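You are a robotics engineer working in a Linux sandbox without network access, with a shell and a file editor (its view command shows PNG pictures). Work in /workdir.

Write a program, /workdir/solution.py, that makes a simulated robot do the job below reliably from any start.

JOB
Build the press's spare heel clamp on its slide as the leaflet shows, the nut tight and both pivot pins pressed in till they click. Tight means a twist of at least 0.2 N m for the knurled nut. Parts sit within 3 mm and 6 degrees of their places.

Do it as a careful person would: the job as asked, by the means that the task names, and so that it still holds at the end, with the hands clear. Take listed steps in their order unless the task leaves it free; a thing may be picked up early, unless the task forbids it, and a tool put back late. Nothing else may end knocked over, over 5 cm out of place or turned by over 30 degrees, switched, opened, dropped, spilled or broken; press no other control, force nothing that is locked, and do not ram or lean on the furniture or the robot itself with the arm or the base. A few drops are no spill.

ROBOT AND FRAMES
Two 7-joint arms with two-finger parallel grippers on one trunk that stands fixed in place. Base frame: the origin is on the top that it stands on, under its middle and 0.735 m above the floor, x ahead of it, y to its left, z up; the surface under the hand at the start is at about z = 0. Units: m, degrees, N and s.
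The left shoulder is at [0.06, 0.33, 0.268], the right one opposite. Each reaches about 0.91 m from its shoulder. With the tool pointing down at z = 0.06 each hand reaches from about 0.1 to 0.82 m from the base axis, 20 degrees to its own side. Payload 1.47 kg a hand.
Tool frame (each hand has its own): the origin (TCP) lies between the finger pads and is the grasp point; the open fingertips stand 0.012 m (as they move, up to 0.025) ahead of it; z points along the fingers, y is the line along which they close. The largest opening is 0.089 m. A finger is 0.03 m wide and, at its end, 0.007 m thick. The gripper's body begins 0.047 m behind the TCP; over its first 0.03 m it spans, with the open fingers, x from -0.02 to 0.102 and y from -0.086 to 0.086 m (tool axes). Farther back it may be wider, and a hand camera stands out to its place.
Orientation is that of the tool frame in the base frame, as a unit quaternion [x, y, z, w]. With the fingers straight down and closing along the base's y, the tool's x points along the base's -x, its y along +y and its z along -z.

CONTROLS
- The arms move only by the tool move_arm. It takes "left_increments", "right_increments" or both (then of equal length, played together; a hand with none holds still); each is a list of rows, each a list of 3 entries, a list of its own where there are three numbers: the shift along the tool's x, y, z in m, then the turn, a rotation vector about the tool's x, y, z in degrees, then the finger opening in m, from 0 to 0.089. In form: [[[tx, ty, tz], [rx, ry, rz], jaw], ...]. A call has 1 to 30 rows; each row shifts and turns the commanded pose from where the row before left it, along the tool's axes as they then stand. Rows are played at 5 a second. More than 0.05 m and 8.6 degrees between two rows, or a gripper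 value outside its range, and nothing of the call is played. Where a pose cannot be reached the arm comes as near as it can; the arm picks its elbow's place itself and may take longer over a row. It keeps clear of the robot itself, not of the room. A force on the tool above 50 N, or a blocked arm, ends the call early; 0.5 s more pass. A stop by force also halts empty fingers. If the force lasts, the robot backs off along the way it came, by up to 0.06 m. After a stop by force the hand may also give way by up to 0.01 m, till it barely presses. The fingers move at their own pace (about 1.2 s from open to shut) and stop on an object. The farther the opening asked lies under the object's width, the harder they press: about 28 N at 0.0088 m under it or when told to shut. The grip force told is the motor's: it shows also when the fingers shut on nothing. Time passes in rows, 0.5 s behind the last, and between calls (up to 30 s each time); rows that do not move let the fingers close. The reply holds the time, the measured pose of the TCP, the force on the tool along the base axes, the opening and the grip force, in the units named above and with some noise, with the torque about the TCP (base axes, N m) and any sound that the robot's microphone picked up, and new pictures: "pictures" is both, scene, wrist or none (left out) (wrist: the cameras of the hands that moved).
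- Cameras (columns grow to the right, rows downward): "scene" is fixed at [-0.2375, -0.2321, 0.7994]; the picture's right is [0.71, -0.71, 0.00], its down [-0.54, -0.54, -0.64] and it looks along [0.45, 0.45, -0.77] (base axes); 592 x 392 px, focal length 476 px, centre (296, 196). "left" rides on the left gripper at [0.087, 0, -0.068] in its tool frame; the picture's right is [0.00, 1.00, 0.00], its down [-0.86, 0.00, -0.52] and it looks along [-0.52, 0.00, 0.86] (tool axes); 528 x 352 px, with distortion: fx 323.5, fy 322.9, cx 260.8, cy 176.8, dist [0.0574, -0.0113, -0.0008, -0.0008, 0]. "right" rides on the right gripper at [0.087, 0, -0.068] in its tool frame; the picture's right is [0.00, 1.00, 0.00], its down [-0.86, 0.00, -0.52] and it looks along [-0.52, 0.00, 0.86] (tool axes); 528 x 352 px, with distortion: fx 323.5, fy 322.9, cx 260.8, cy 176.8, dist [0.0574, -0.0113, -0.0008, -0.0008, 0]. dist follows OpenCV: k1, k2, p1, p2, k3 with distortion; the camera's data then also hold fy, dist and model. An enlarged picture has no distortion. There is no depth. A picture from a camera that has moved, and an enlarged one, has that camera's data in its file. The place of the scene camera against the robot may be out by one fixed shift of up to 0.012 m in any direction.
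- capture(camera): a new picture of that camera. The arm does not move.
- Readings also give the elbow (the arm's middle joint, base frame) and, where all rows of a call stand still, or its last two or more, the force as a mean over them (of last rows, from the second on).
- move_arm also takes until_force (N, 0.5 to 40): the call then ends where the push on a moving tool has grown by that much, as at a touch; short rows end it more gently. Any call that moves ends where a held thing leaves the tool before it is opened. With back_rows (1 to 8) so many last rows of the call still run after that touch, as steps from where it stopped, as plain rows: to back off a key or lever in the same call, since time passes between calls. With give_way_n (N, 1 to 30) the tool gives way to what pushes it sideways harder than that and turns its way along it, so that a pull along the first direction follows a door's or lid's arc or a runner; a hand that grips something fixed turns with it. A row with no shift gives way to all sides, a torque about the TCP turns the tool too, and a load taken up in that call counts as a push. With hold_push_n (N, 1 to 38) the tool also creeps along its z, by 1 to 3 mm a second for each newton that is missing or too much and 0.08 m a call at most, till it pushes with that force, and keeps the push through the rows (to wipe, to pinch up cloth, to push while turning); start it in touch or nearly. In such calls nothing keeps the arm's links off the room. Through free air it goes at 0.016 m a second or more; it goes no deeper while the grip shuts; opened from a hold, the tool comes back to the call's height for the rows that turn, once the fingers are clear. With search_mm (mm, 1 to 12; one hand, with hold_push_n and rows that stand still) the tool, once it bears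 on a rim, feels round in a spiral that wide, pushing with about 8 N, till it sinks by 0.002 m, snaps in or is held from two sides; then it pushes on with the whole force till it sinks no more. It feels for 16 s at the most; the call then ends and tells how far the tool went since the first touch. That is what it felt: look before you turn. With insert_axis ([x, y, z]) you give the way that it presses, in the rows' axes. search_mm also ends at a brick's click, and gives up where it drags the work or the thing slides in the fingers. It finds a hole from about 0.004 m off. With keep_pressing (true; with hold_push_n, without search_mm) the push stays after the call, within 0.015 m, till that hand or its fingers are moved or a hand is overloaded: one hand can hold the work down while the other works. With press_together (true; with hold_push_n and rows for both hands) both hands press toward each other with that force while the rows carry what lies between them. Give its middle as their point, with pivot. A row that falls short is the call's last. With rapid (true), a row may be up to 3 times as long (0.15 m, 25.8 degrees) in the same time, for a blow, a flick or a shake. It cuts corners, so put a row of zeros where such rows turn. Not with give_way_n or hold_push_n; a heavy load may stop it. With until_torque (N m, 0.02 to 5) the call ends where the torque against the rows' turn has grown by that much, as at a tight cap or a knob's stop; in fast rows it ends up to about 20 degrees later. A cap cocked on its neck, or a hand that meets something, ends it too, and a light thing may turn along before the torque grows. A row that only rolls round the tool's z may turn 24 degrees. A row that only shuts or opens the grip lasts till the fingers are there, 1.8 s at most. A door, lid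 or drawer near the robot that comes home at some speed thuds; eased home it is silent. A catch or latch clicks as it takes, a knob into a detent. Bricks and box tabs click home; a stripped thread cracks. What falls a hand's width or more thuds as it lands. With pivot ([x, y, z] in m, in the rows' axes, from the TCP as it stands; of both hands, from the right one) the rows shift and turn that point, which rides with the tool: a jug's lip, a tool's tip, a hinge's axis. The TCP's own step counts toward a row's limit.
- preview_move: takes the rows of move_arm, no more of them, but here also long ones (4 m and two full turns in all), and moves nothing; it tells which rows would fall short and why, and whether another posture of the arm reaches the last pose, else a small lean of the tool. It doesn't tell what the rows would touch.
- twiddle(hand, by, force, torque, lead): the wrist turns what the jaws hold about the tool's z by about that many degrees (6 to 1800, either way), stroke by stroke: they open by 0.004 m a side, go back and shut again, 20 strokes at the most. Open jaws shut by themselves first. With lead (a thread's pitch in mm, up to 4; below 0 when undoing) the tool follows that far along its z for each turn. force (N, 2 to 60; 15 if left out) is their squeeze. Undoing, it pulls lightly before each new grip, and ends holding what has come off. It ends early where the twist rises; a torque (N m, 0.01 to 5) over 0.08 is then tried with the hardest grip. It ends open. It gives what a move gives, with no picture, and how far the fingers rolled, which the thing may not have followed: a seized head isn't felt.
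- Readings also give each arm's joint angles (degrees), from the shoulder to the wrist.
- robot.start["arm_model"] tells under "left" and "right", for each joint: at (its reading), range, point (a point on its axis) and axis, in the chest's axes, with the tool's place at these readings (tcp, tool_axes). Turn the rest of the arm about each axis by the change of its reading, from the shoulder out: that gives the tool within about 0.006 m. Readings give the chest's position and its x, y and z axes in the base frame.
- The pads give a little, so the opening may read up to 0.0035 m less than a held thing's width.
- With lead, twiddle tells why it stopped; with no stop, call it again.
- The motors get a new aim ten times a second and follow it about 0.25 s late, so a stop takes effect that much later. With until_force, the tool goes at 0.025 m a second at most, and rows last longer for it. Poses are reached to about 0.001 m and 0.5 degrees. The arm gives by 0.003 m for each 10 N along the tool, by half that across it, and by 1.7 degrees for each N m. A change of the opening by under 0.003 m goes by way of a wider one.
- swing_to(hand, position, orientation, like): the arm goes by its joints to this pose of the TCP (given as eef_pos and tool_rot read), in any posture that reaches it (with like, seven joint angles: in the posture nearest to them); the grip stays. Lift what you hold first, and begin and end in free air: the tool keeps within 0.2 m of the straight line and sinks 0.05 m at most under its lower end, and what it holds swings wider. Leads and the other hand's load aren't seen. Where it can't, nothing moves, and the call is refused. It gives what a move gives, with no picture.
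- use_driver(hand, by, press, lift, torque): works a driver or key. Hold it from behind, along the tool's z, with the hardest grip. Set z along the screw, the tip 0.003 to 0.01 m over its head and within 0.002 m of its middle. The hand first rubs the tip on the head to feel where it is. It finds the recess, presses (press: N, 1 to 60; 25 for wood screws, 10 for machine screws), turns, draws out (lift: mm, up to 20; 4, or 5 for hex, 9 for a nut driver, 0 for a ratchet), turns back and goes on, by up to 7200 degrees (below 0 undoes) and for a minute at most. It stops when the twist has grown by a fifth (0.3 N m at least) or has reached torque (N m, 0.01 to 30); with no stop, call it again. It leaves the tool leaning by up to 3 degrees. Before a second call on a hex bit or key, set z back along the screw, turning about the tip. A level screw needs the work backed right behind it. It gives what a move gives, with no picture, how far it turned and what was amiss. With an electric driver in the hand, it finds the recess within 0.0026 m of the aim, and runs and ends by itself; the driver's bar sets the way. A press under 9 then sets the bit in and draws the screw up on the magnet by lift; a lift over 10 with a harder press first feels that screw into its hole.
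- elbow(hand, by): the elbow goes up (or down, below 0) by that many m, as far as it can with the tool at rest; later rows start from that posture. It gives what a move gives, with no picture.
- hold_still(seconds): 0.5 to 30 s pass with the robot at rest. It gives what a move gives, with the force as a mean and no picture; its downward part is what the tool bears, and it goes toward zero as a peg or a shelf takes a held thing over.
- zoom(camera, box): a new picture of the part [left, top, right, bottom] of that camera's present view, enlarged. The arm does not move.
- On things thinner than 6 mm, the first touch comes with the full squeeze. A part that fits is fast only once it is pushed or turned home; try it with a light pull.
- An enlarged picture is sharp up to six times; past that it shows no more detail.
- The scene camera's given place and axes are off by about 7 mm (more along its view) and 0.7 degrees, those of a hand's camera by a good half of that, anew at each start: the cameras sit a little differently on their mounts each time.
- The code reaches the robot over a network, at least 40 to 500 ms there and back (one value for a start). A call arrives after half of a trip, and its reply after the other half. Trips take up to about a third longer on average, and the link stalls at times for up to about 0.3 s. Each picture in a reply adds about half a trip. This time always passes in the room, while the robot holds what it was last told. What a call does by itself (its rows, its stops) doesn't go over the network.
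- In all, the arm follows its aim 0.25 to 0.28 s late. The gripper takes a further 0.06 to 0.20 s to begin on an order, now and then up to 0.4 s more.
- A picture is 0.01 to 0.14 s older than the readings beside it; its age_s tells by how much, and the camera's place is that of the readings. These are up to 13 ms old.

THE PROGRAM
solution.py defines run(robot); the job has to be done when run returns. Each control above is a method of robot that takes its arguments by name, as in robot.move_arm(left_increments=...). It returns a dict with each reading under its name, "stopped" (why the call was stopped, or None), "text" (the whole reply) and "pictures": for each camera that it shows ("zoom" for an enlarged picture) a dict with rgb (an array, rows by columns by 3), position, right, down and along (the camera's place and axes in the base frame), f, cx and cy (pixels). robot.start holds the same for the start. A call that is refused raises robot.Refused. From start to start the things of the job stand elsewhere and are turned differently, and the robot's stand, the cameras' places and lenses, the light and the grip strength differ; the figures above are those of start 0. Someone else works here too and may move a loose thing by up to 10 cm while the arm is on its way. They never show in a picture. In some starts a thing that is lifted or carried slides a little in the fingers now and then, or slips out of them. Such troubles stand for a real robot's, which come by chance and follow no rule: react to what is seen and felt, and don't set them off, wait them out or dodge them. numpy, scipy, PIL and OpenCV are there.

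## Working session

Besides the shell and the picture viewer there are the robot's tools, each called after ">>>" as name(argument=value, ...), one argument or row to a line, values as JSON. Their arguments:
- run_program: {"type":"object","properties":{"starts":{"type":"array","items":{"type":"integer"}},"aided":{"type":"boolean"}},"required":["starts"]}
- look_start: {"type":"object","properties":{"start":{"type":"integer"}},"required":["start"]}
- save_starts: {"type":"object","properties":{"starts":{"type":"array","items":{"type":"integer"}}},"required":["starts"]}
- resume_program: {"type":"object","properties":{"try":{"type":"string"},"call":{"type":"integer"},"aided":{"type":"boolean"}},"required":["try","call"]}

Start 0 reads:
t: 0.0
left_eef_pos: [0.4012, 0.3529, 0.2625]
left_tool_rot: [0.001, 1.0, 0.0, 0.0]
left_wrist_force: [0.2, -0.1, -0.8]
left_moment: [0.01, 0.03, 0.01]
left_width: 0.0886
left_finger_force: 0.1
left_joint angles: [-47.7, -33.6, 36.0, 135.6, 19.8, 73.7, 157.6]
left_elbow: [-0.0011, 0.2164, 0.5345]
right_eef_pos: [0.4629, 0.0008, 0.3419]
right_tool_rot: [0.0, 1.0, 0.0, 0.0]
right_wrist_force: [0.3, 0.0, -0.7]
right_moment: [0.0, 0.0, 0.0]
right_width: 0.0888
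right_finger_force: 0.0
right_joint angles: [30.7, 8.9, 9.7, 87.6, -1.5, 83.7, -139.5]
right_elbow: [0.1378, -0.2707, 0.5508]
chest position: [0.0001, 0.0001, 0.2679]
chest axes: [[1.0, -0.0004, 0.0], [0.0004, 1.0, 0.0], [0.0, 0.0, 1.0]]
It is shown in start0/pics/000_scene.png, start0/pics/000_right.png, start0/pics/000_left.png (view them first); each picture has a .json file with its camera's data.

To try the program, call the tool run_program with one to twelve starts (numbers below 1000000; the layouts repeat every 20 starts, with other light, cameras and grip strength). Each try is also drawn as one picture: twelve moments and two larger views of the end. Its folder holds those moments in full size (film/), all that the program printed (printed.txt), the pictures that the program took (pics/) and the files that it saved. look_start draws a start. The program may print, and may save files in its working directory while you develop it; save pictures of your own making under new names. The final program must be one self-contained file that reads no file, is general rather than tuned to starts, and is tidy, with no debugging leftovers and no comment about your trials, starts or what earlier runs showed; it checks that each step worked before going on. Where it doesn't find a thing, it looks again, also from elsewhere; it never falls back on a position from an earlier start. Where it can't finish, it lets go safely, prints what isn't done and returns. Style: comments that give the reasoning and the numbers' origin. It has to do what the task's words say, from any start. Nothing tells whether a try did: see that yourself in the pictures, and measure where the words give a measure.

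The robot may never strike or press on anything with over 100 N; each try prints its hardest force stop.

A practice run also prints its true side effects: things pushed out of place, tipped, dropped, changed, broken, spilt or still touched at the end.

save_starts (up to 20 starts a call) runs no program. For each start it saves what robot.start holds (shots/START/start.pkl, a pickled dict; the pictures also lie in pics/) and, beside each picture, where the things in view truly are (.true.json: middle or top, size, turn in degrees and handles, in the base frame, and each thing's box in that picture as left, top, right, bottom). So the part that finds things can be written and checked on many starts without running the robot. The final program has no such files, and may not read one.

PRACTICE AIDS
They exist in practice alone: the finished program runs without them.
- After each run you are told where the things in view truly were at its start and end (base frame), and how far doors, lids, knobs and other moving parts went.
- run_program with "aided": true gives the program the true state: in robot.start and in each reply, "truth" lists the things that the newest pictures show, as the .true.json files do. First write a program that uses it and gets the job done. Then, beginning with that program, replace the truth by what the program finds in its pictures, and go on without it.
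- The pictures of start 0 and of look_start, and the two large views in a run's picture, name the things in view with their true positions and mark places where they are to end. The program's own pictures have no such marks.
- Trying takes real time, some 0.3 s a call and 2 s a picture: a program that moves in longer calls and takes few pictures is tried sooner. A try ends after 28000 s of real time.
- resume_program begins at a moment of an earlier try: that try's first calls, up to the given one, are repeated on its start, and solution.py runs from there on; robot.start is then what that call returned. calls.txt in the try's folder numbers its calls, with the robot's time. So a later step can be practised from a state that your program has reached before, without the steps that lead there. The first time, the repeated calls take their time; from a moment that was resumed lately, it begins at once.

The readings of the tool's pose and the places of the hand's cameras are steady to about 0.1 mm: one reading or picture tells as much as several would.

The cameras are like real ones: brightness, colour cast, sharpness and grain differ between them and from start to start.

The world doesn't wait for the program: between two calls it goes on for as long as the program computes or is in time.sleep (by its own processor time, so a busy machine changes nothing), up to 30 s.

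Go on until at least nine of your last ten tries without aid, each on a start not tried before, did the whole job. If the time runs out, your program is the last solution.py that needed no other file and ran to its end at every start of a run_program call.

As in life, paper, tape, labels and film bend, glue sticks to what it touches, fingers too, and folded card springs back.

```bash
cd /workdir; ls -laR . | head -50; cat start0/pics/*.json; nproc; free -g; python3 -V
```

```text
.:
total 16
drwxr-xr-x  4 agent agent 4096 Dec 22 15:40 .
drwxr-xr-x 22 root  root  4096 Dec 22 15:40 ..
drwxr-xr-x  2 agent agent 4096 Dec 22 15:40 pics
drwxr-xr-x  3 agent agent 4096 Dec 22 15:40 start0

./pics:
total 8
drwxr-xr-x 2 agent agent 4096 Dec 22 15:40 .
drwxr-xr-x 4 agent agent 4096 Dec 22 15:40 ..

./start0:
total 12
drwxr-xr-x 3 agent agent 4096 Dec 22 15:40 .
drwxr-xr-x 4 agent agent 4096 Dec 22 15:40 ..
drwxr-xr-x 2 agent agent 4096 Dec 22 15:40 pics

./start0/pics:
total 812
drwxr-xr-x 2 agent agent   4096 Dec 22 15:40 .
drwxr-xr-x 3 agent agent   4096 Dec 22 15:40 ..
-rw-r--r-- 1 agent agent    277 Jan  1  1970 000_left.json
-rw-r--r-- 1 agent agent 200110 Jan  1  1970 000_left.png
-rw-r--r-- 1 agent agent    276 Jan  1  1970 000_right.json
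-rw-r--r-- 1 agent agent 261124 Jan  1  1970 000_right.png
-rw-r--r-- 1 agent agent    198 Jan  1  1970 000_scene.json
-rw-r--r-- 1 agent agent 345248 Jan  1  1970 000_scene.png
{"position": [0.3143, 0.3529, 0.3309], "right": [0.0015, 1.0, -0.0009], "down": [0.8556, -0.0008, 0.5177], "along": [0.5177, -0.0015, -0.8556], "f": 323.5, "cx": 260.8, "cy": 176.8, "fy": 322.9, "dist": [0.0574, -0.0113, -0.0008, -0.0008, 0], "model": "radial", "age_s": 0.047}{"position": [0.3758, 0.0006, 0.4089], "right": [0.0012, 1.0, -0.0008], "down": [0.8553, -0.0005, 0.5181], "along": [0.5181, -0.0013, -0.8553], "f": 323.5, "cx": 260.8, "cy": 176.8, "fy": 322.9, "dist": [0.0574, -0.0113, -0.0008, -0.0008, 0], "model": "radial", "age_s": 0.04}{"position": [-0.2375, -0.2321, 0.7994], "right": [0.7059, -0.7083, 0.0], "down": [-0.5447, -0.5428, -0.6393], "along": [0.4528, 0.4513, -0.769], "f": 476.5, "cx": 296.0, "cy": 196.0, "age_s": 0.04}2
               total        used        free      shared  buff/cache   available
Mem:               3           0           3           0           0           3
Swap:              0           0           0
Python 3.13.15
```

View /workdir/start0/pics/000_scene.png

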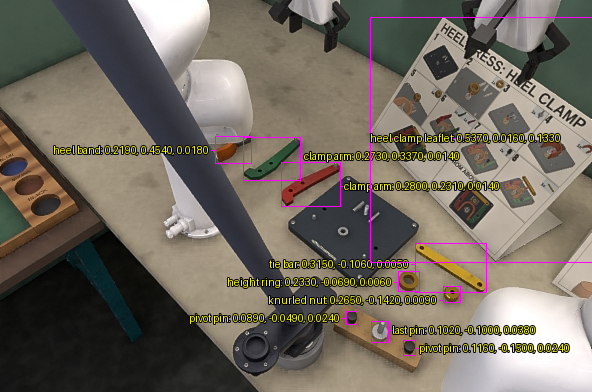

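View /workdir/start0/pics/000_right.png

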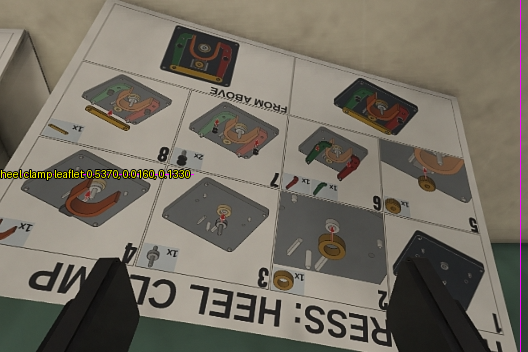

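View /workdir/start0/pics/000_left.png

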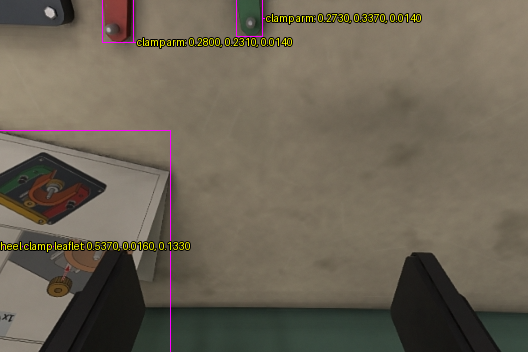

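>>> save_starts(
  starts=[0,1,2,3,4,5,6,7,8,9,10,11,12,13,14,15,16,17,18,19],
)

```text
shots/0: start.pkl, pics/000_scene.true.json, pics/000_right.true.json, pics/000_left.true.json
shots/1: start.pkl, pics/000_scene.true.json, pics/000_right.true.json, pics/000_left.true.json
shots/2: start.pkl, pics/000_scene.true.json, pics/000_right.true.json, pics/000_left.true.json
shots/3: start.pkl, pics/000_scene.true.json, pics/000_right.true.json, pics/000_left.true.json
shots/4: start.pkl, pics/000_scene.true.json, pics/000_right.true.json, pics/000_left.true.json
shots/5: start.pkl, pics/000_scene.true.json, pics/000_right.true.json, pics/000_left.true.json
shots/6: start.pkl, pics/000_scene.true.json, pics/000_right.true.json, pics/000_left.true.json
shots/7: start.pkl, pics/000_scene.true.json, pics/000_right.true.json, pics/000_left.true.json
shots/8: start.pkl, pics/000_scene.true.json, pics/000_right.true.json, pics/000_left.true.json
shots/9: start.pkl, pics/000_scene.true.json, pics/000_right.true.json, pics/000_left.true.json
shots/10: start.pkl, pics/000_scene.true.json, pics/000_right.true.json, pics/000_left.true.json
shots/11: start.pkl, pics/000_scene.true.json, pics/000_right.true.json, pics/000_left.true.json
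shots/12: start.pkl, pics/000_scene.true.json, pics/000_right.true.json, pics/000_left.true.json
shots/13: start.pkl, pics/000_scene.true.json, pics/000_right.true.json, pics/000_left.true.json
shots/14: start.pkl, pics/000_scene.true.json, pics/000_right.true.json, pics/000_left.true.json
shots/15: start.pkl, pics/000_scene.true.json, pics/000_right.true.json, pics/000_left.true.json
shots/16: start.pkl, pics/000_scene.true.json, pics/000_right.true.json, pics/000_left.true.json
shots/17: start.pkl, pics/000_scene.true.json, pics/000_right.true.json, pics/000_left.true.json
shots/18: start.pkl, pics/000_scene.true.json, pics/000_right.true.json, pics/000_left.true.json
shots/19: start.pkl, pics/000_scene.true.json, pics/000_right.true.json, pics/000_left.true.json
```

>>> look_start(
  start=1,
)

```text
t: 0.0
left_eef_pos: [0.4197, 0.4843, 0.3093]
left_tool_rot: [0.001, 1.0, 0.0, 0.0]
left_wrist_force: [-0.4, -0.1, -0.5]
left_moment: [0.02, -0.02, 0.03]
left_width: 0.0888
left_finger_force: 0.0
left_joint angles: [-48.2, -18.5, 21.4, 120.9, 6.8, 76.5, 150.5]
left_elbow: [0.0424, 0.2829, 0.5601]
right_eef_pos: [0.462, 0.0297, 0.291]
right_tool_rot: [0.001, 1.0, 0.0, 0.0]
right_wrist_force: [-0.2, -0.7, -0.1]
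right_moment: [0.01, 0.0, -0.01]
right_width: 0.0888
right_finger_force: 0.0
right_joint angles: [33.8, 12.1, 9.1, 91.7, -2.0, 76.3, -136.8]
right_elbow: [0.1512, -0.2609, 0.5437]
chest position: [-0.0, 0.0, 0.2682]
chest axes: [[1.0, -0.0004, 0.0], [0.0004, 1.0, 0.0], [0.0, 0.0, 1.0]]
pictures: runs/002_start1/pics/000_scene.png, runs/002_start1/pics/000_right.png, runs/002_start1/pics/000_left.png
```

```bash
cd /workdir; cat shots/0/pics/000_scene.true.json; echo; cat shots/1/pics/000_scene.true.json; echo; ls shots/0/pics; python3 -c "
import pickle
d=pickle.load(open('shots/0/start.pkl','rb'))
for k,v in d.items():
    if k!='pictures': print(k,v)
for k,v in d['pictures'].items(): print(k,{a:(b if a!='rgb' else b.shape) for a,b in v.items()})
"
python3 -c "
import cv2,numpy as np
for g in range(4):
    ims=[cv2.imread(f'shots/{i}/pics/000_scene.png') for i in range(g*6,min(20,g*6+6))]
    while len(ims)<6: ims.append(ims[0]*0)
    cv2.imwrite(f'pics/sheet{g}.png',np.vstack([np.hstack(ims[k:k+3]) for k in (0,3)]))
"; pip list 2>/dev/null; which gcc g++ cc
```

```text
{"time_s": 0.0, "things": [{"name": "height ring", "centre": [0.233, -0.069, 0.006], "size": [0.036, 0.036, 0.012], "yaw": 167.0, "tilt": 0, "foot_top_z": [0.0, 0.012], "box": [398, 271, 419, 291]}, {"name": "last pin", "centre": [0.102, -0.1, 0.038], "size": [0.028, 0.028, 0.068], "yaw": -165.0, "tilt": 0, "foot_top_z": [0.004, 0.072], "box": [371, 321, 388, 342]}, {"name": "heel band", "centre": [0.219, 0.454, 0.018], "size": [0.082, 0.13, 0.036], "yaw": -105.0, "tilt": 0, "foot_top_z": [0.0, 0.036], "box": [215, 136, 251, 163]}, {"name": "clamp arm", "centre": [0.28, 0.231, 0.014], "size": [0.041, 0.161, 0.027], "yaw": -98.0, "tilt": 0, "foot_top_z": [0.0, 0.027], "box": [281, 162, 340, 206]}, {"name":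 "clamp arm", "centre": [0.273, 0.337, 0.014], "size": [0.041, 0.161, 0.027], "yaw": -88.0, "tilt": 0, "foot_top_z": [0.0, 0.027], "box": [243, 137, 300, 180]}, {"name": "tie bar", "centre": [0.315, -0.106, 0.005], "size": [0.148, 0.02, 0.01], "yaw": -86.0, "tilt": 0, "foot_top_z": [0.0, 0.01], "box": [415, 243, 486, 292]}, {"name": "knurled nut", "centre": [0.265, -0.142, 0.009], "size": [0.028, 0.028, 0.018], "yaw": -143.0, "tilt": 0, "foot_top_z": [0.0, 0.018], "box": [443, 286, 460, 302]}, {"name": "pivot pin", "centre": [0.089, -0.049, 0.024], "size": [0.018, 0.018, 0.04], "yaw": -165.0, "tilt": 0, "foot_top_z": [0.004, 0.044], "box": [346, 311, 357, 324]}, {"name": "pivot pin", "centre": [0.116, -0.15, 0.024], "size": [0.018, 0.018, 0.04], "yaw": -165.0, "tilt": 0, "foot_top_z": [0.004, 0.044], "box": [403, 340, 415, 355]}, {"name": "heel clamp leaflet", "centre": [0.537, 0.016, 0.133], "size": [0.42, 0.193, 0.265], "yaw": -105.0, "tilt": 0, "foot_top_z": [0.0, 0.265], "box": [370, 17, 592, 262]}]}
{"time_s": 0.0, "things": [{"name": "height ring", "centre": [0.227, -0.015, 0.006], "size": [0.036, 0.036, 0.012], "yaw": 175.0, "tilt": 0, "foot_top_z": [0.0, 0.012], "box": [372, 277, 391, 296]}, {"name": "last pin", "centre": [0.118, -0.077, 0.038], "size": [0.028, 0.028, 0.068], "yaw": -150.0, "tilt": 0, "foot_top_z": [0.004, 0.072], "box": [369, 321, 387, 344]}, {"name": "clamp arm", "centre": [0.229, 0.302, 0.014], "size": [0.041, 0.161, 0.027], "yaw": -95.0, "tilt": 0, "foot_top_z": [0.0, 0.027], "box": [259, 189, 294, 216]}, {"name": "clamp arm", "centre": [0.31, 0.382, 0.014], "size": [0.041, 0.161, 0.027], "yaw": -93.0, "tilt": 0, "foot_top_z": [0.0, 0.027], "box": [251, 159, 291, 193]}, {"name": "tie bar", "centre": [0.32, -0.075, 0.005], "size": [0.148, 0.02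, 0.01], "yaw": -74.0, "tilt": 0, "foot_top_z": [0.0, 0.01], "box": [396, 258, 472, 292]}, {"name": "knurled nut", "centre": [0.214, -0.078, 0.009], "size": [0.028, 0.028, 0.018], "yaw": 157.0, "tilt": 0, "foot_top_z": [0.0, 0.018], "box": [398, 299, 414, 315]}, {"name": "pivot pin", "centre": [0.092, -0.032, 0.024], "size": [0.018, 0.018, 0.04], "yaw": -150.0, "tilt": 0, "foot_top_z": [0.004, 0.044], "box": [342, 321, 353, 335]}, {"name": "pivot pin", "centre": [0.144, -0.123, 0.024], "size": [0.018, 0.018, 0.04], "yaw": -150.0, "tilt": 0, "foot_top_z": [0.004, 0.044], "box": [403, 333, 416, 348]}, {"name": "heel clamp leaflet", "centre": [0.502, 0.032, 0.133], "size": [0.42, 0.193, 0.265], "yaw": -91.0, "tilt": 0, "foot_top_z": [0.0, 0.265], "box": [335, 64, 582, 275]}, {"name": "cedar heel block", "centre": [0.292, -0.206, 0.025], "size": [0.05, 0.053, 0.059], "yaw": 4.0, "tilt": 90, "foot_top_z": [0.0, 0.05], "box": [474, 305, 481, 323]}]}
000_left.json
000_left.png
000_left.true.json
000_right.json
000_right.png
000_right.true.json
000_scene.json
000_scene.png
000_scene.true.json
stopped None
text t: 0.0
left_eef_pos: [0.4012, 0.3529, 0.2625]
left_tool_rot: [0.001, 1.0, 0.0, 0.0]
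left_wrist_force: [0.2, -0.1, -0.8]
left_moment: [0.01, 0.03, 0.01]
left_width: 0.0886
left_finger_force: 0.1
left_joint angles: [-47.7, -33.6, 36.0, 135.6, 19.8, 73.7, 157.6]
left_elbow: [-0.0011, 0.2164, 0.5345]
right_eef_pos: [0.4629, 0.0008, 0.3419]
right_tool_rot: [0.0, 1.0, 0.0, 0.0]
right_wrist_force: [0.3, 0.0, -0.7]
right_moment: [0.0, 0.0, 0.0]
right_width: 0.0888
right_finger_force: 0.0
right_joint angles: [30.7, 8.9, 9.7, 87.6, -1.5, 83.7, -139.5]
right_elbow: [0.1378, -0.2707, 0.5508]
chest position: [0.0001, 0.0001, 0.2679]
chest axes: [[1.0, -0.0004, 0.0], [0.0004, 1.0, 0.0], [0.0, 0.0, 1.0]]
t 0.0
left_eef_pos [0.4012, 0.3529, 0.2625]
left_tool_rot [0.001, 1.0, 0.0, 0.0]
left_wrist_force [0.2, -0.1, -0.8]
left_moment [0.01, 0.03, 0.01]
left_width 0.0886
left_finger_force 0.1
left_joint angles [-47.7, -33.6, 36.0, 135.6, 19.8, 73.7, 157.6]
left_elbow [-0.0011, 0.2164, 0.5345]
right_eef_pos [0.4629, 0.0008, 0.3419]
right_tool_rot [0.0, 1.0, 0.0, 0.0]
right_wrist_force [0.3, 0.0, -0.7]
right_moment [0.0, 0.0, 0.0]
right_width 0.0888
right_finger_force 0.0
right_joint angles [30.7, 8.9, 9.7, 87.6, -1.5, 83.7, -139.5]
right_elbow [0.1378, -0.2707, 0.5508]
chest position [0.0001, 0.0001, 0.2679]
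chest axes [[1.0, -0.0004, 0.0], [0.0004, 1.0, 0.0], [0.0, 0.0, 1.0]]
arm_model {'left': {'at': [-47.69, -33.58, 35.95, 135.57, 19.78, 73.65, 157.64], 'range': [[-175.0, 175.0], [-116.0, 118.0], [-175.0, 175.0], [-3.0, 181.0], [-175.0, 175.0], [-95.0, 178.0], [-175.0, 175.0]], 'point': [[0.06, 0.33, 0.0], [0.06, 0.33, 0.0], [-0.0491, 0.2101, 0.2441], [-0.0025, 0.2156, 0.2676], [0.3305, 0.324, 0.2412], [0.3305, 0.324, 0.2412], [0.4008, 0.3529, 0.1442]], 'axis': [[0.0, 0.0, -1.0], [-0.7396, 0.6731, 0.0], [0.3723, 0.4091, -0.8331], [-0.2695, 0.9066, 0.3247], [-0.8876, -0.3646, 0.2814], [-0.38, 0.925, 0.0], [-0.0001, 0.0, 1.0]], 'slides': [False, False, False, False, False, False, False], 'tcp': [0.4008, 0.3529, -0.0056], 'tool_axes': [[-1.0, 0.0005, -0.0001], [0.0005, 1.0, 0.0], [0.0001, 0.0, -1.0]]}, 'right': {'at': [30.73, 8.85, 9.69, 87.6, -1.5, 83.68, -139.51], 'range': [[-175.0, 175.0], [-116.0, 118.0], [-175.0, 175.0], [-3.0, 181.0], [-175.0, 175.0], [-95.0, 178.0], [-175.0, 175.0]], 'point': [[0.06, -0.33, 0.0], [0.06, -0.33, 0.0], [0.0988, -0.307, 0.2895], [0.1382, -0.2732, 0.2816], [0.405, -0.0483, 0.3209], [0.405, -0.0483, 0.3209], [0.4628, 0.001, 0.2239]], 'axis': [[0.0, 0.0, 1.0], [-0.511, 0.8596, 0.0], [0.1323, 0.0786, 0.9881], [-0.6466, 0.7624, 0.0259], [0.7561, 0.6451, -0.1101], [-0.649, 0.7608, 0.0], [0.0, -0.0001, -1.0]], 'slides': [False, False, False, False, False, False, False], 'tcp': [0.4628, 0.001, 0.0741], 'tool_axes': [[-1.0, 0.0004, 0.0], [0.0004, 1.0, -0.0001], [0.0, -0.0001, -1.0]]}}
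scene {'position': array([-0.2375, -0.2321,  0.7994]), 'right': array([ 0.7059, -0.7083,  0.    ]), 'down': array([-0.5447, -0.5428, -0.6393]), 'along': array([ 0.4528,  0.4513, -0.769 ]), 'f': 476.5, 'cx': 296.0, 'cy': 196.0, 'age_s': 0.04, 'rgb': (392, 592, 3)}
right {'position': array([0.3758, 0.0006, 0.4089]), 'right': array([ 1.2e-03,  1.0e+00, -8.0e-04]), 'down': array([ 8.553e-01, -5.000e-04,  5.181e-01]), 'along': array([ 0.5181, -0.0013, -0.8553]), 'f': 323.5, 'cx': 260.8, 'cy': 176.8, 'fy': 322.9, 'dist': array([ 0.0574, -0.0113, -0.0008, -0.0008,  0.    ]), 'model': 'radial', 'age_s': 0.04, 'rgb': (352, 528, 3)}
left {'position': array([0.3143, 0.3529, 0.3309]), 'right': array([ 1.5e-03,  1.0e+00, -9.0e-04]), 'down': array([ 8.556e-01, -8.000e-04,  5.177e-01]), 'along': array([ 0.5177, -0.0015, -0.8556]), 'f': 323.5, 'cx': 260.8, 'cy': 176.8, 'fy': 322.9, 'dist': array([ 0.0574, -0.0113, -0.0008, -0.0008,  0.    ]), 'model': 'radial', 'age_s': 0.047, 'rgb': (352, 528, 3)}which: no gcc in (/usr/local/sbin:/usr/local/bin:/usr/sbin:/usr/bin:/sbin:/bin)
which: no g++ in (/usr/local/sbin:/usr/local/bin:/usr/sbin:/usr/bin:/sbin:/bin)
which: no cc in (/usr/local/sbin:/usr/local/bin:/usr/sbin:/usr/bin:/sbin:/bin)
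```

View /workdir/pics/sheet0.png

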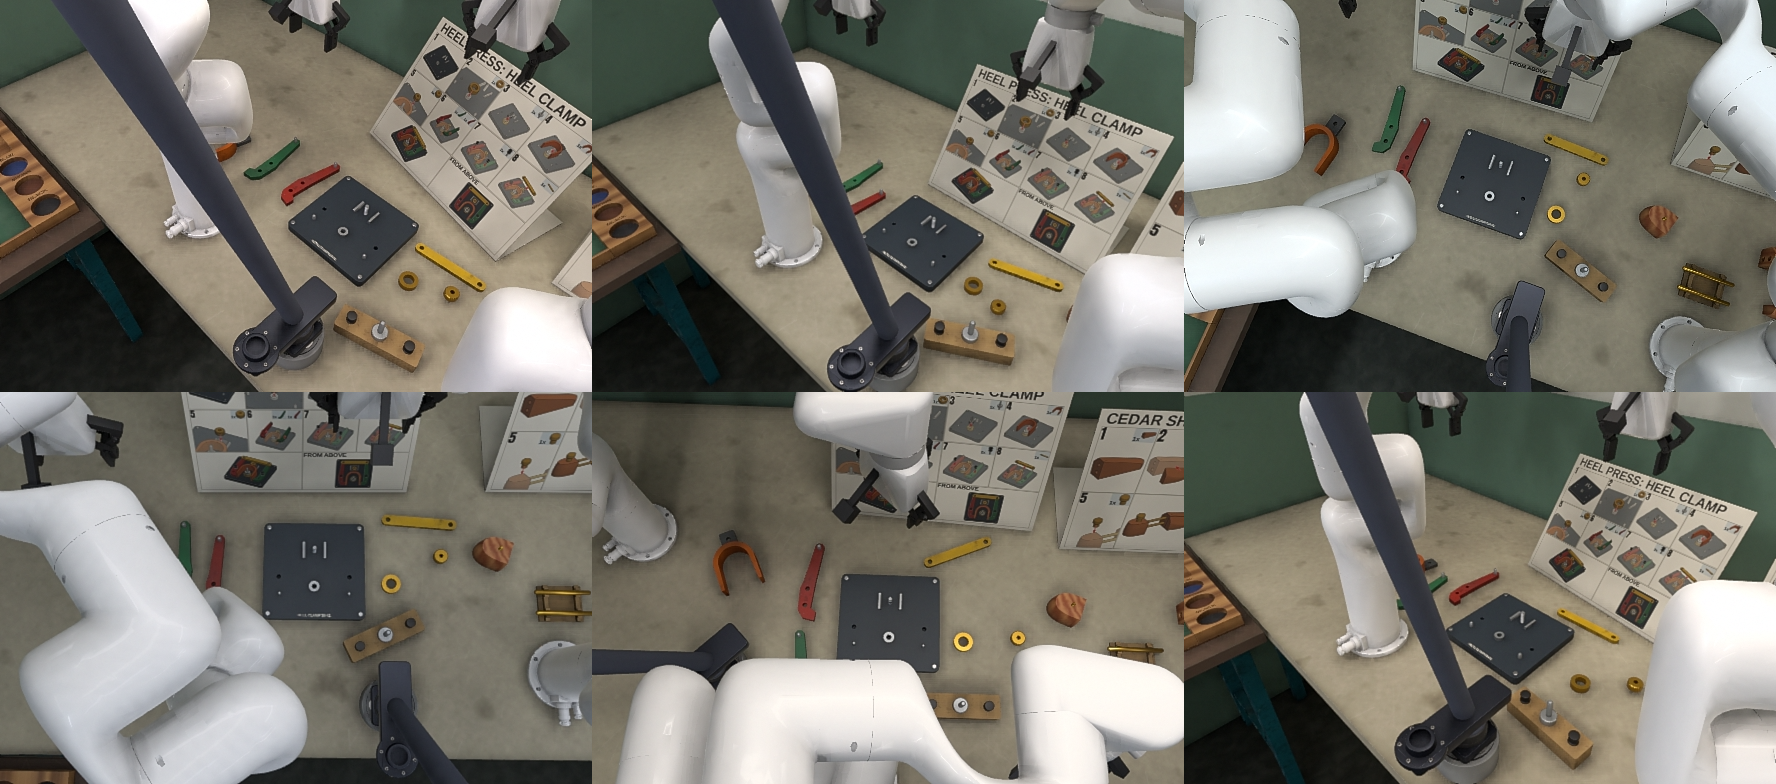

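View /workdir/pics/sheet1.png

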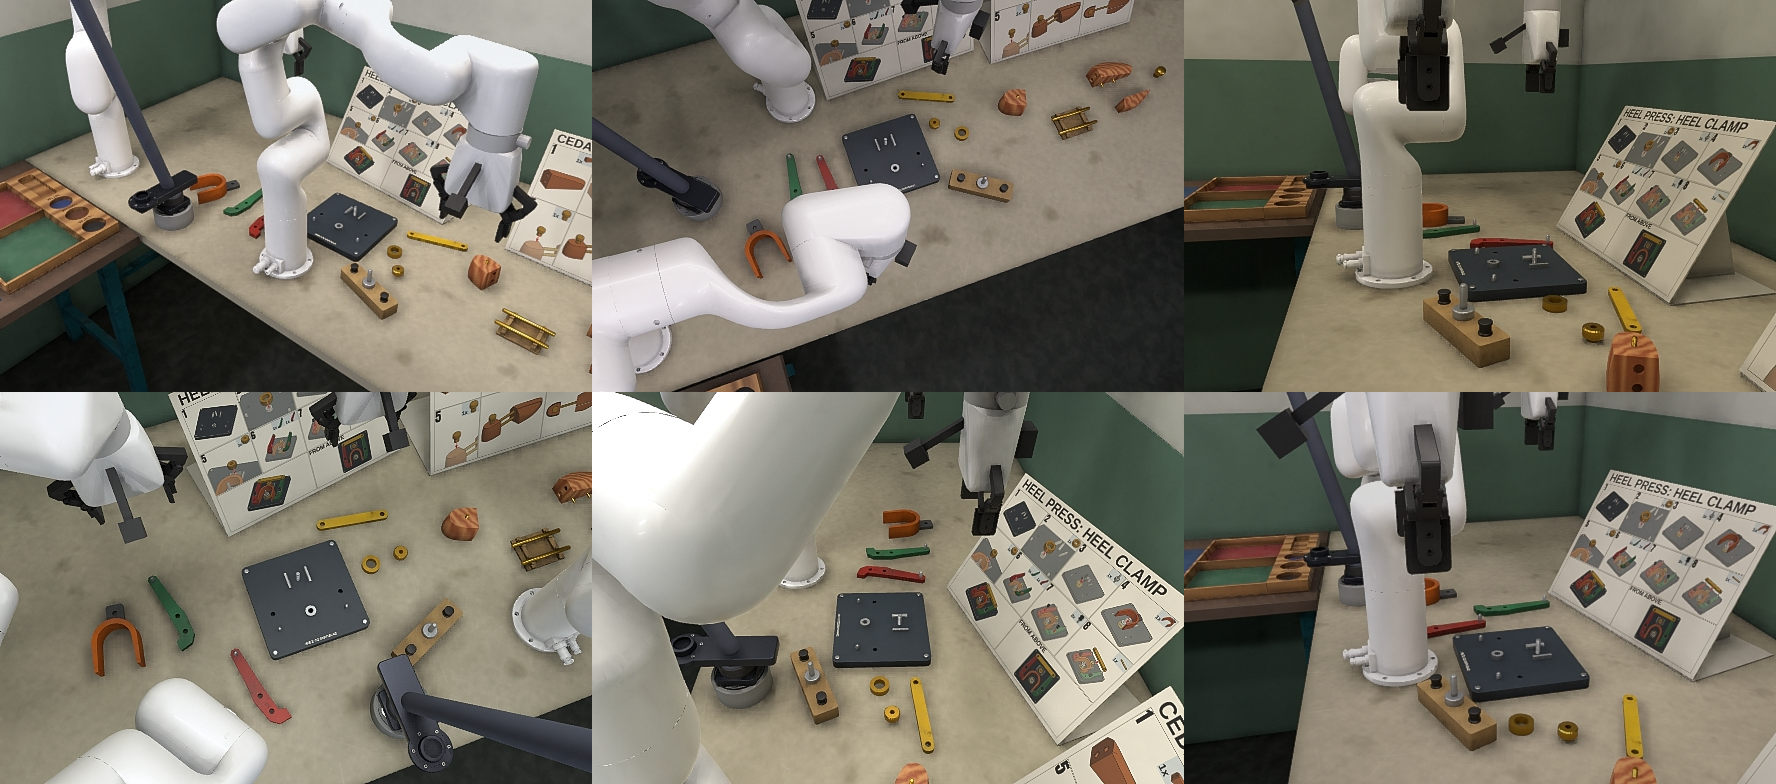

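View /workdir/pics/sheet2.png

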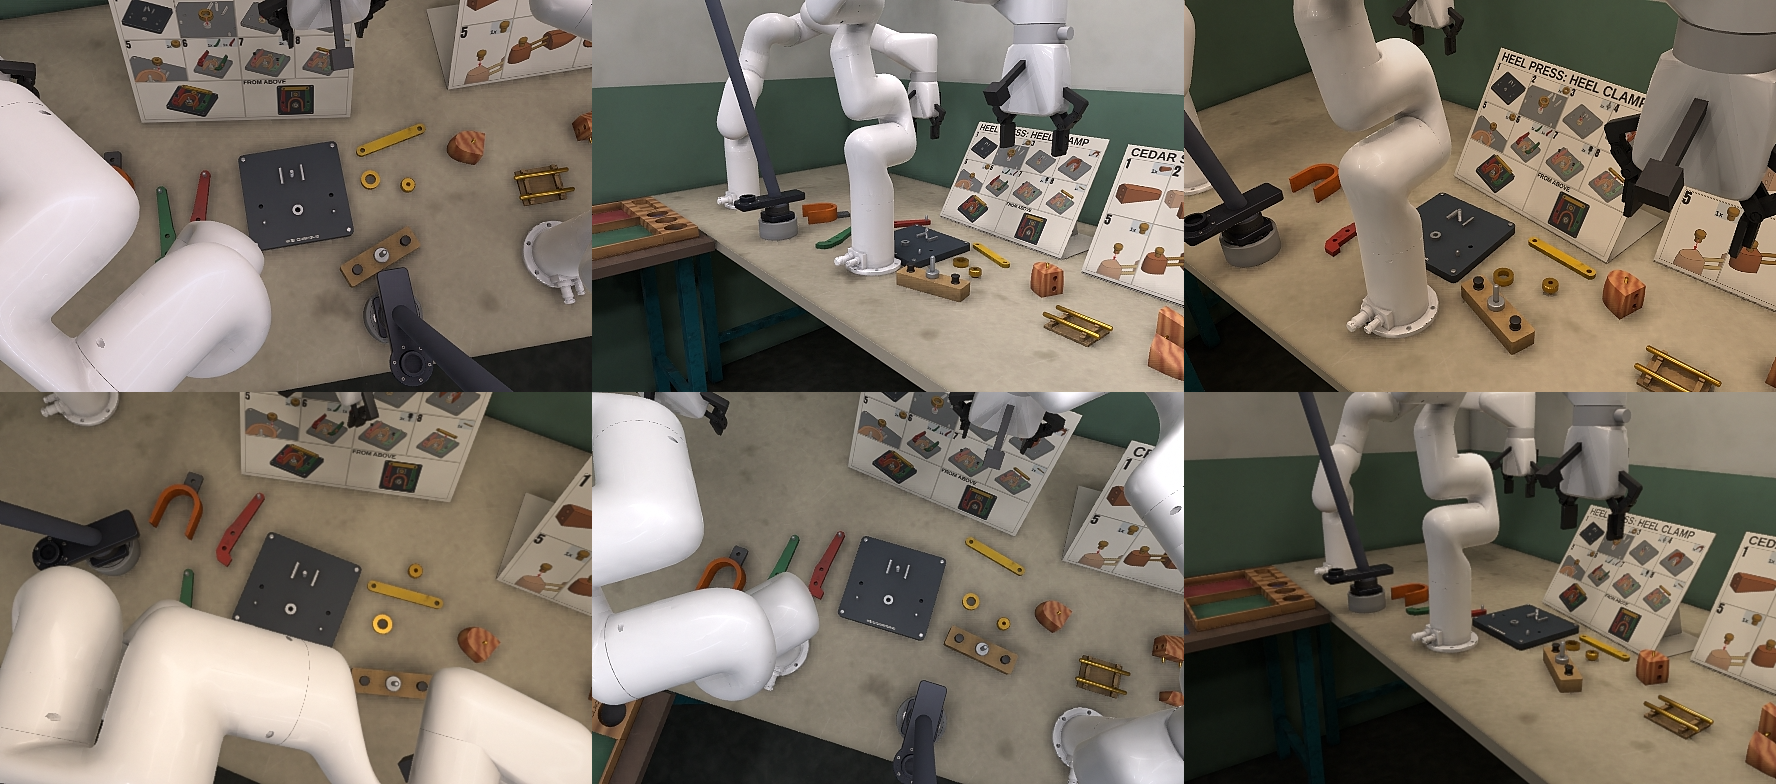

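```bash
cd /workdir; python3 -c "
import json,pickle
for i in range(20):
    d=pickle.load(open(f'shots/{i}/start.pkl','rb'))
    T={}
    for c in ('scene','left','right'):
        for t in json.load(open(f'shots/{i}/pics/000_{c}.true.json'))['things']:
            T[(t['name'],tuple(t['centre']))]=t
    print(i,'L',d['left_eef_pos'],'R',d['right_eef_pos'],'cam',d['pictures']['scene']['position'],d['pictures']['scene']['f'],d['pictures']['left']['f'], d['chest position'], d['arm_model']['left']['point'][0])
    print('    ', '; '.join(f\"{k[0][-9:]} {k[1][0]:.2f},{k[1][1]:.2f} {t['yaw']:.0f}\" for k,t in sorted(T.items()) if k[0] in ('height ring','last pin','heel band','clamp arm','tie bar','knurled nut','heel clamp leaflet')))
"
```

```text
0 L [0.4012, 0.3529, 0.2625] R [0.4629, 0.0008, 0.3419] cam [-0.2375 -0.2321  0.7994] 476.5 323.5 [0.0001, 0.0001, 0.2679] [0.06, 0.33, 0.0]
     clamp arm 0.27,0.34 -88; clamp arm 0.28,0.23 -98; heel band 0.22,0.45 -105; p leaflet 0.54,0.02 -105; ight ring 0.23,-0.07 167; urled nut 0.27,-0.14 -143; last pin 0.10,-0.10 -165; tie bar 0.32,-0.11 -86
1 L [0.4197, 0.4843, 0.3093] R [0.462, 0.0297, 0.291] cam [-0.2748 -0.2448  0.7095] 446.9 323.5 [-0.0, 0.0, 0.2682] [0.06, 0.33, 0.0]
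     clamp arm 0.23,0.30 -95; clamp arm 0.31,0.38 -93; p leaflet 0.50,0.03 -91; ight ring 0.23,-0.01 175; urled nut 0.21,-0.08 157; last pin 0.12,-0.08 -150; tie bar 0.32,-0.07 -74
2 L [0.3716, 0.4772, 0.3283] R [0.4559, 0.079, 0.2603] cam [0.0277 0.0885 0.9922] 470.4 323.5 [-0.0001, 0.0, 0.2678] [0.06, 0.33, 0.0]
     clamp arm 0.26,0.33 -91; clamp arm 0.31,0.40 -85; heel band 0.21,0.52 -102; p leaflet 0.55,0.19 -88; ight ring 0.23,-0.01 -161; urled nut 0.33,-0.04 144; last pin 0.14,-0.09 161; tie bar 0.39,-0.01 -93
3 L [0.3259, 0.4667, 0.3619] R [0.3854, 0.0692, 0.3505] cam [0.0082 0.1629 1.0287] 538.5 323.5 [0.0001, -0.0001, 0.268] [0.06, 0.33, 0.0]
     clamp arm 0.24,0.32 -92; clamp arm 0.27,0.39 -92; heel band 0.32,0.50 -71; p leaflet 0.51,0.16 -89; ight ring 0.23,-0.01 -144; urled nut 0.28,-0.11 166; last pin 0.13,0.00 -155; tie bar 0.36,-0.07 -94
4 L [0.3878, -0.0547, 0.278] R [0.3108, -0.4526, 0.2906] cam [ 0.1049 -0.328   1.0369] 538.5 323.5 [-0.0, -0.0, 0.2679] [0.06, 0.33, 0.0]
     clamp arm 0.10,-0.10 -42; clamp arm 0.24,0.02 -53; heel band 0.16,0.16 -21; p leaflet 0.58,0.01 -49; ight ring 0.37,-0.28 -153; urled nut 0.46,-0.34 -121; last pin 0.28,-0.36 -135; tie bar 0.50,-0.14 -22
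5 L [0.403, 0.4981, 0.3327] R [0.4609, 0.0418, 0.3435] cam [-0.2657 -0.3072  0.6007] 429.7 323.5 [-0.0002, -0.0, 0.2681] [0.06, 0.33, 0.0]
     clamp arm 0.22,0.38 -85; clamp arm 0.32,0.31 -92; heel band 0.27,0.48 -100; p leaflet 0.56,0.07 -98; ight ring 0.24,-0.04 -159; urled nut 0.30,-0.12 147; last pin 0.12,-0.06 175; tie bar 0.39,0.04 -89
6 L [0.3881, -0.0515, 0.3099] R [0.0682, -0.7302, 0.31] cam [-0.6681 -0.9532  0.8547] 538.5 323.5 [-0.0, -0.0003, 0.268] [0.06, 0.33, 0.0]
     clamp arm 0.15,-0.19 -85; clamp arm 0.18,-0.10 -89; heel band 0.16,0.01 -114; p leaflet 0.54,-0.36 -98; ight ring 0.24,-0.51 176; urled nut 0.19,-0.56 -170; last pin 0.09,-0.54 161; tie bar 0.34,-0.57 -73
7 L [0.4053, 0.4697, 0.2594] R [0.4615, 0.0344, 0.2577] cam [ 0.5263 -0.0904  1.0192] 445.4 323.5 [0.0002, 0.0001, 0.2679] [0.06, 0.33, 0.0]
     clamp arm 0.18,0.13 34; clamp arm 0.26,0.17 53; heel band 0.19,-0.03 56; p leaflet 0.21,0.59 47; ight ring 0.49,0.44 -67; urled nut 0.42,0.43 -33; last pin 0.59,0.33 -79; tie bar 0.37,0.49 21
8 L [0.385, -0.0723, 0.3035] R [0.0683, -0.7304, 0.3113] cam [ 0.0286 -1.1712  0.3241] 538.5 323.5 [0.0, -0.0, 0.2682] [0.06, 0.33, 0.0]
     clamp arm 0.17,-0.11 -81; clamp arm 0.29,-0.22 -104; heel band 0.17,-0.01 -97; p leaflet 0.53,-0.31 -87; ight ring 0.28,-0.50 178; urled nut 0.29,-0.60 -159; last pin 0.13,-0.57 -160; tie bar 0.37,-0.54 -105
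9 L [0.3504, 0.3023, 0.3414] R [0.3882, -0.0506, 0.2998] cam [-0.0681  0.2215  0.9866] 538.5 323.5 [0.0001, -0.0, 0.268] [0.06, 0.33, 0.0]
     clamp arm 0.12,0.22 -75; clamp arm 0.32,0.33 -77; heel band 0.30,0.44 -96; p leaflet 0.56,-0.01 -79; ight ring 0.28,-0.06 180; urled nut 0.28,-0.12 162; last pin 0.11,-0.10 -156; tie bar 0.38,-0.07 -99
10 L [0.3274, 0.429, 0.3618] R [0.3894, 0.0417, 0.3468] cam [ 0.2427 -0.5041  0.6777] 442.0 323.5 [-0.0, -0.0, 0.268] [0.06, 0.33, 0.0]
     clamp arm 0.28,0.31 -103; clamp arm 0.30,0.40 -85; heel band 0.34,0.52 -80; p leaflet 0.56,0.09 -72; ight ring 0.25,-0.01 161; urled nut 0.27,-0.07 -163; last pin 0.13,-0.01 -157; tie bar 0.32,-0.07 -85
11 L [0.3906, -0.0297, 0.329] R [0.068, -0.7305, 0.3418] cam [ 0.0325 -1.1489  0.4604] 538.5 323.5 [-0.0, 0.0001, 0.268] [0.06, 0.33, 0.0]
     clamp arm 0.15,-0.22 -79; clamp arm 0.31,-0.14 -88; heel band 0.14,-0.04 -84; p leaflet 0.55,-0.26 -76; ight ring 0.21,-0.54 163; urled nut 0.27,-0.57 162; last pin 0.12,-0.49 -158; tie bar 0.36,-0.57 -114
12 L [0.3623, 0.5286, 0.339] R [0.385, 0.0703, 0.3586] cam [-0.0055  0.1696  1.0073] 538.5 323.5 [-0.0001, -0.0, 0.268] [0.06, 0.33, 0.0]
     clamp arm 0.23,0.39 -92; clamp arm 0.25,0.32 -102; heel band 0.34,0.48 -95; p leaflet 0.52,0.19 -98; ight ring 0.26,-0.01 165; urled nut 0.24,-0.08 159; last pin 0.11,-0.00 -159; tie bar 0.34,-0.07 -78
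13 L [0.4574, -0.0695, 0.2322] R [0.068, -0.7304, 0.3281] cam [-0.6324 -1.2223  0.4769] 538.5 323.5 [-0.0002, 0.0001, 0.268] [0.06, 0.33, 0.0]
     clamp arm 0.10,-0.14 -66; clamp arm 0.29,-0.17 -115; heel band 0.18,0.04 -109; p leaflet 0.51,-0.39 -94; ight ring 0.21,-0.46 176; urled nut 0.19,-0.52 -156; last pin 0.07,-0.51 -164; tie bar 0.30,-0.47 -109
14 L [0.5266, -0.0021, 0.2569] R [0.0683, -0.7304, 0.3566] cam [-0.3609 -0.8293  0.6502] 538.5 323.5 [0.0, -0.0002, 0.2679] [0.06, 0.33, 0.0]
     clamp arm 0.16,-0.11 -87; heel band 0.23,0.08 -85; p leaflet 0.49,-0.35 -99; ight ring 0.22,-0.42 -178; urled nut 0.25,-0.50 162; last pin 0.14,-0.47 160; tie bar 0.33,-0.47 -97
15 L [0.4627, -0.01, 0.2845] R [0.4129, -0.5192, 0.2627] cam [ 0.2342 -0.3745  1.0035] 521.3 323.5 [0.0, 0.0001, 0.2682] [0.06, 0.33, 0.0]
     clamp arm 0.08,-0.16 -31; clamp arm 0.24,-0.05 -54; heel band 0.16,0.04 -43; p leaflet 0.52,0.02 -31; ight ring 0.42,-0.34 -157; urled nut 0.52,-0.27 -137; last pin 0.39,-0.44 -118; tie bar 0.48,-0.30 -39
16 L [0.3685, 0.5243, 0.3124] R [0.4618, 0.0292, 0.3446] cam [0.0149 0.0815 1.0246] 474.7 323.5 [-0.0001, 0.0002, 0.268] [0.06, 0.33, 0.0]
     clamp arm 0.23,0.39 -100; clamp arm 0.26,0.29 -96; heel band 0.18,0.49 -94; p leaflet 0.57,0.10 -98; ight ring 0.27,-0.04 155; urled nut 0.24,-0.12 151; last pin 0.17,-0.08 171; tie bar 0.39,-0.06 -105
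17 L [0.4548, -0.0858, 0.2903] R [0.0681, -0.7303, 0.3371] cam [-0.5585 -1.3049  0.5143] 538.5 323.5 [0.0001, 0.0, 0.2678] [0.06, 0.33, 0.0]
     clamp arm 0.14,-0.13 -101; clamp arm 0.16,-0.22 -96; heel band 0.15,-0.01 -87; p leaflet 0.48,-0.47 -99; ight ring 0.27,-0.52 179; urled nut 0.26,-0.58 -160; last pin 0.15,-0.60 151; tie bar 0.32,-0.56 -92
18 L [0.3573, 0.4168, 0.323] R [0.462, 0.0292, 0.2862] cam [0.0304 0.0076 1.0209] 372.5 323.5 [-0.0, -0.0, 0.2681] [0.06, 0.33, 0.0]
     clamp arm 0.21,0.39 -92; clamp arm 0.30,0.31 -88; heel band 0.33,0.49 -102; p leaflet 0.54,0.21 -85; ight ring 0.23,-0.03 -180; urled nut 0.14,-0.07 161; last pin 0.11,0.05 -154; tie bar 0.32,-0.07 -95
19 L [0.542, -0.012, 0.2541] R [0.3627, -0.527, 0.362] cam [-0.0895 -0.0132  1.0223] 486.1 323.5 [0.0001, 0.0001, 0.2681] [0.06, 0.33, 0.0]
     clamp arm 0.14,-0.10 -37; clamp arm 0.17,0.04 -40; heel band 0.07,0.16 -58; p leaflet 0.57,-0.01 -60; ight ring 0.41,-0.27 -135; urled nut 0.46,-0.34 -156; last pin 0.41,-0.38 -130; tie bar 0.50,-0.25 -48
```

```bash
cd /workdir; cat > solution.py <<'E'
def run(robot):
    for box in ([0,0,528,352],[20,130,190,250],[130,150,290,280],[260,170,410,310],[360,130,500,240],[270,105,400,220],[160,85,290,190],[40,55,190,160],[140,10,270,100],[310,60,440,150]):
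        r=robot.zoom(camera='right',box=box)
        print(r['text'], {k:(v if k!='rgb' else v.shape) for k,v in r['pictures']['zoom'].items()})
E
```

```text
(no output)
```

>>> run_program(
  starts=[0],
)

```text
start 0: the program ran to its end; ended at 5 s after 10 calls; force stops 0; side effects: none; picture: runs/003_start0/film.png
truly, at the start (base frame, m): height ring middle [0.233, -0.069, 0.006], turned 167.0 degrees; last pin middle [0.102, -0.1, 0.038], turned -165.0 degrees; heel band middle [0.219, 0.454, 0.018], turned -105.0 degrees; clamp arm middle [0.28, 0.231, 0.014], turned -98.0 degrees; clamp arm middle [0.273, 0.337, 0.014], turned -88.0 degrees; tie bar middle [0.315, -0.106, 0.005], turned -86.0 degrees; knurled nut middle [0.265, -0.142, 0.009], turned -143.0 degrees; pivot pin middle [0.089, -0.049, 0.024], turned -165.0 degrees; pivot pin middle [0.116, -0.15, 0.024], turned -165.0 degrees; heel clamp leaflet middle [0.537, 0.016, 0.133], turned -105.0 degrees
truly, at the end (base frame, m): height ring middle [0.233, -0.069, 0.006], turned 167.0 degrees; last pin middle [0.102, -0.1, 0.038], turned -165.0 degrees; heel band middle [0.219, 0.454, 0.018], turned -105.0 degrees; clamp arm middle [0.28, 0.231, 0.014], turned -98.0 degrees; clamp arm middle [0.273, 0.337, 0.014], turned -88.0 degrees; tie bar middle [0.315, -0.106, 0.005], turned -86.0 degrees; knurled nut middle [0.265, -0.142, 0.009], turned -143.0 degrees; pivot pin middle [0.089, -0.049, 0.024], turned -165.0 degrees; pivot pin middle [0.116, -0.15, 0.024], turned -165.0 degrees; heel clamp leaflet middle [0.537, 0.016, 0.133], turned -105.0 degrees
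528, 3)}
2.73 times; it has an f, cx and cy of its own {'position': array([0.3758, 0.0007, 0.4089]), 'right': array([ 8.e-04,  1.e+00, -8.e-04]), 'down': array([ 8.553e-01, -1.000e-04,  5.181e-01]), 'along': array([ 0.5181, -0.0011, -0.8553]), 'f': 883.4, 'cx': 400.7, 'cy': 73.1, 'age_s': 0.049, 'rgb': (354, 528, 3)}
2.55 times; it has an f, cx and cy of its own {'position': array([0.3758, 0.0007, 0.4089]), 'right': array([ 8.e-04,  1.e+00, -8.e-04]), 'down': array([ 8.553e-01, -2.000e-04,  5.181e-01]), 'along': array([ 0.5181, -0.0011, -0.8553]), 'f': 823.6, 'cx': 77.0, 'cy': 17.2, 'age_s': 0.036, 'rgb': (354, 528, 3)}
3.23 times; it has an f, cx and cy of its own {'position': array([0.3758, 0.0007, 0.4089]), 'right': array([ 7.e-04,  1.e+00, -8.e-04]), 'down': array([ 8.553e-01, -1.000e-04,  5.181e-01]), 'along': array([ 0.5181, -0.0011, -0.8553]), 'f': 1046.3, 'cx': -272.9, 'cy': 150.4, 'age_s': 0.037, 'rgb': (354, 528, 3)}
3.08 times; it has an f, cx and cy of its own {'position': array([0.3758, 0.0007, 0.4089]), 'right': array([ 8.e-04,  1.e+00, -8.e-04]), 'down': array([ 8.553e-01, -2.000e-04,  5.181e-01]), 'along': array([ 0.5181, -0.0011, -0.8553]), 'f': 996.9, 'cx': 37.2, 'cy': 220.8, 'age_s': 0.045, 'rgb': (354, 528, 3)}
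3.38 times; it has an f, cx and cy of its own {'position': array([0.3758, 0.0007, 0.4089]), 'right': array([ 8.e-04,  1.e+00, -8.e-04]), 'down': array([ 8.553e-01, -2.000e-04,  5.181e-01]), 'along': array([ 0.5181, -0.0011, -0.8553]), 'f': 1094.2, 'cx': 383.9, 'cy': 309.2, 'age_s': 0.026, 'rgb': (354, 528, 3)}
3.40 times; it has an f, cx and cy of its own {'position': array([0.3758, 0.0007, 0.4089]), 'right': array([ 8.e-04,  1.e+00, -8.e-04]), 'down': array([ 8.553e-01, -1.000e-04,  5.181e-01]), 'along': array([ 0.5181, -0.0011, -0.8553]), 'f': 1098.3, 'cx': 748.4, 'cy': 409.3, 'age_s': 0.027, 'rgb': (354, 528, 3)}
4.00 times; it has an f, cx and cy of its own {'position': array([0.3758, 0.0007, 0.4089]), 'right': array([ 8.e-04,  1.e+00, -8.e-04]), 'down': array([ 8.554e-01, -1.000e-04,  5.181e-01]), 'along': array([ 0.5181, -0.0011, -0.8554]), 'f': 1293.3, 'cx': 484.2, 'cy': 657.8, 'age_s': 0.044, 'rgb': (354, 528, 3)}
3.95 times; it has an f, cx and cy of its own {'position': array([0.3758, 0.0008, 0.4089]), 'right': array([ 7.e-04,  1.e+00, -8.e-04]), 'down': array([ 8.553e-01, -1.000e-04,  5.181e-01]), 'along': array([ 0.5181, -0.0011, -0.8553]), 'f': 1278.3, 'cx': -181.2, 'cy': 458.1, 'age_s': 0.055, 'rgb': (354, 528, 3)}
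```

```bash
cd /workdir; ls runs/003_start0 runs/003_start0/pics; cat runs/003_start0/calls.txt; head -c 900 runs/003_start0/printed.txt; cat > sheet.py <<'E'
import sys,cv2,numpy as np
def sheet(ims,cols,out,rot=False,scale=1):
    ims=[cv2.imread(f) if isinstance(f,str) else f for f in ims]
    if rot: ims=[i[::-1,::-1] for i in ims]
    h=max(i.shape[0] for i in ims); w=max(i.shape[1] for i in ims)
    rows=(len(ims)+cols-1)//cols
    S=np.zeros((rows*h,cols*w,3),np.uint8)
    for k,i in enumerate(ims): S[k//cols*h:k//cols*h+i.shape[0],k%cols*w:k%cols*w+i.shape[1]]=i
    if scale!=1: S=cv2.resize(S,None,fx=scale,fy=scale,interpolation=cv2.INTER_AREA if scale<1 else cv2.INTER_CUBIC)
    cv2.imwrite(out,S)
if __name__=='__main__':
    a=sys.argv
    sheet(a[5:],int(a[2]),a[1],a[3]=='1',float(a[4]))
E
python3 sheet.py pics/leaf.png 3 1 1.2 $(ls runs/003_start0/pics/*zoom*.png | tail -9)
```

```text
runs/003_start0:
calls.txt
film
film.png
pics
printed.txt
solution.py

runs/003_start0/pics:
000_left.json
000_left.png
000_right.json
000_right.png
000_scene.json
000_scene.png
001_zoom.json
001_zoom.png
002_zoom.json
002_zoom.png
003_zoom.json
003_zoom.png
004_zoom.json
004_zoom.png
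005_zoom.json
005_zoom.png
006_zoom.json
006_zoom.png
007_zoom.json
007_zoom.png
008_zoom.json
008_zoom.png
009_zoom.json
009_zoom.png
010_zoom.json
010_zoom.png
1 0.2 s zoom
2 0.7 s zoom
3 1.1 s zoom
4 1.7 s zoom
5 2.2 s zoom
6 2.6 s zoom
7 3.1 s zoom
8 3.6 s zoom
9 4.0 s zoom
10 4.5 s zoom
1.02 times; it has an f, cx and cy of its own {'position': array([0.3758, 0.0007, 0.4088]), 'right': array([ 6.0e-04,  1.0e+00, -1.3e-03]), 'down': array([8.555e-01, 2.000e-04, 5.179e-01]), 'along': array([ 0.5179, -0.0014, -0.8555]), 'f': 330.0, 'cx': 260.8, 'cy': 177.5, 'age_s': 0.05, 'rgb': (354, 528, 3)}
2.96 times; it has an f, cx and cy of its own {'position': array([0.3758, 0.0007, 0.4088]), 'right': array([ 7.e-04,  1.e+00, -9.e-04]), 'down': array([ 8.554e-01, -1.000e-04,  5.179e-01]), 'along': array([ 0.5179, -0.0012, -0.8554]), 'f': 957.6, 'cx': 714.6, 'cy': 138.1, 'age_s': 0.031, 'rgb': (354, 528, 3)}
2.73 times; it has an f, cx and cy of its own {'position': array([0.3758, 0.0007, 0.4089]), 'right': array([ 8.e-04,  1.e+00, -8.e-04]), 'down': array([ 8.553e-01, -1.000e-04,  5.181e-01]), 'along': array([ 0.5181, -0.0011, -0.8553]), 'f': 883.4, 'cx': 400.7, 'cy': 73.1, 'age_s'
```

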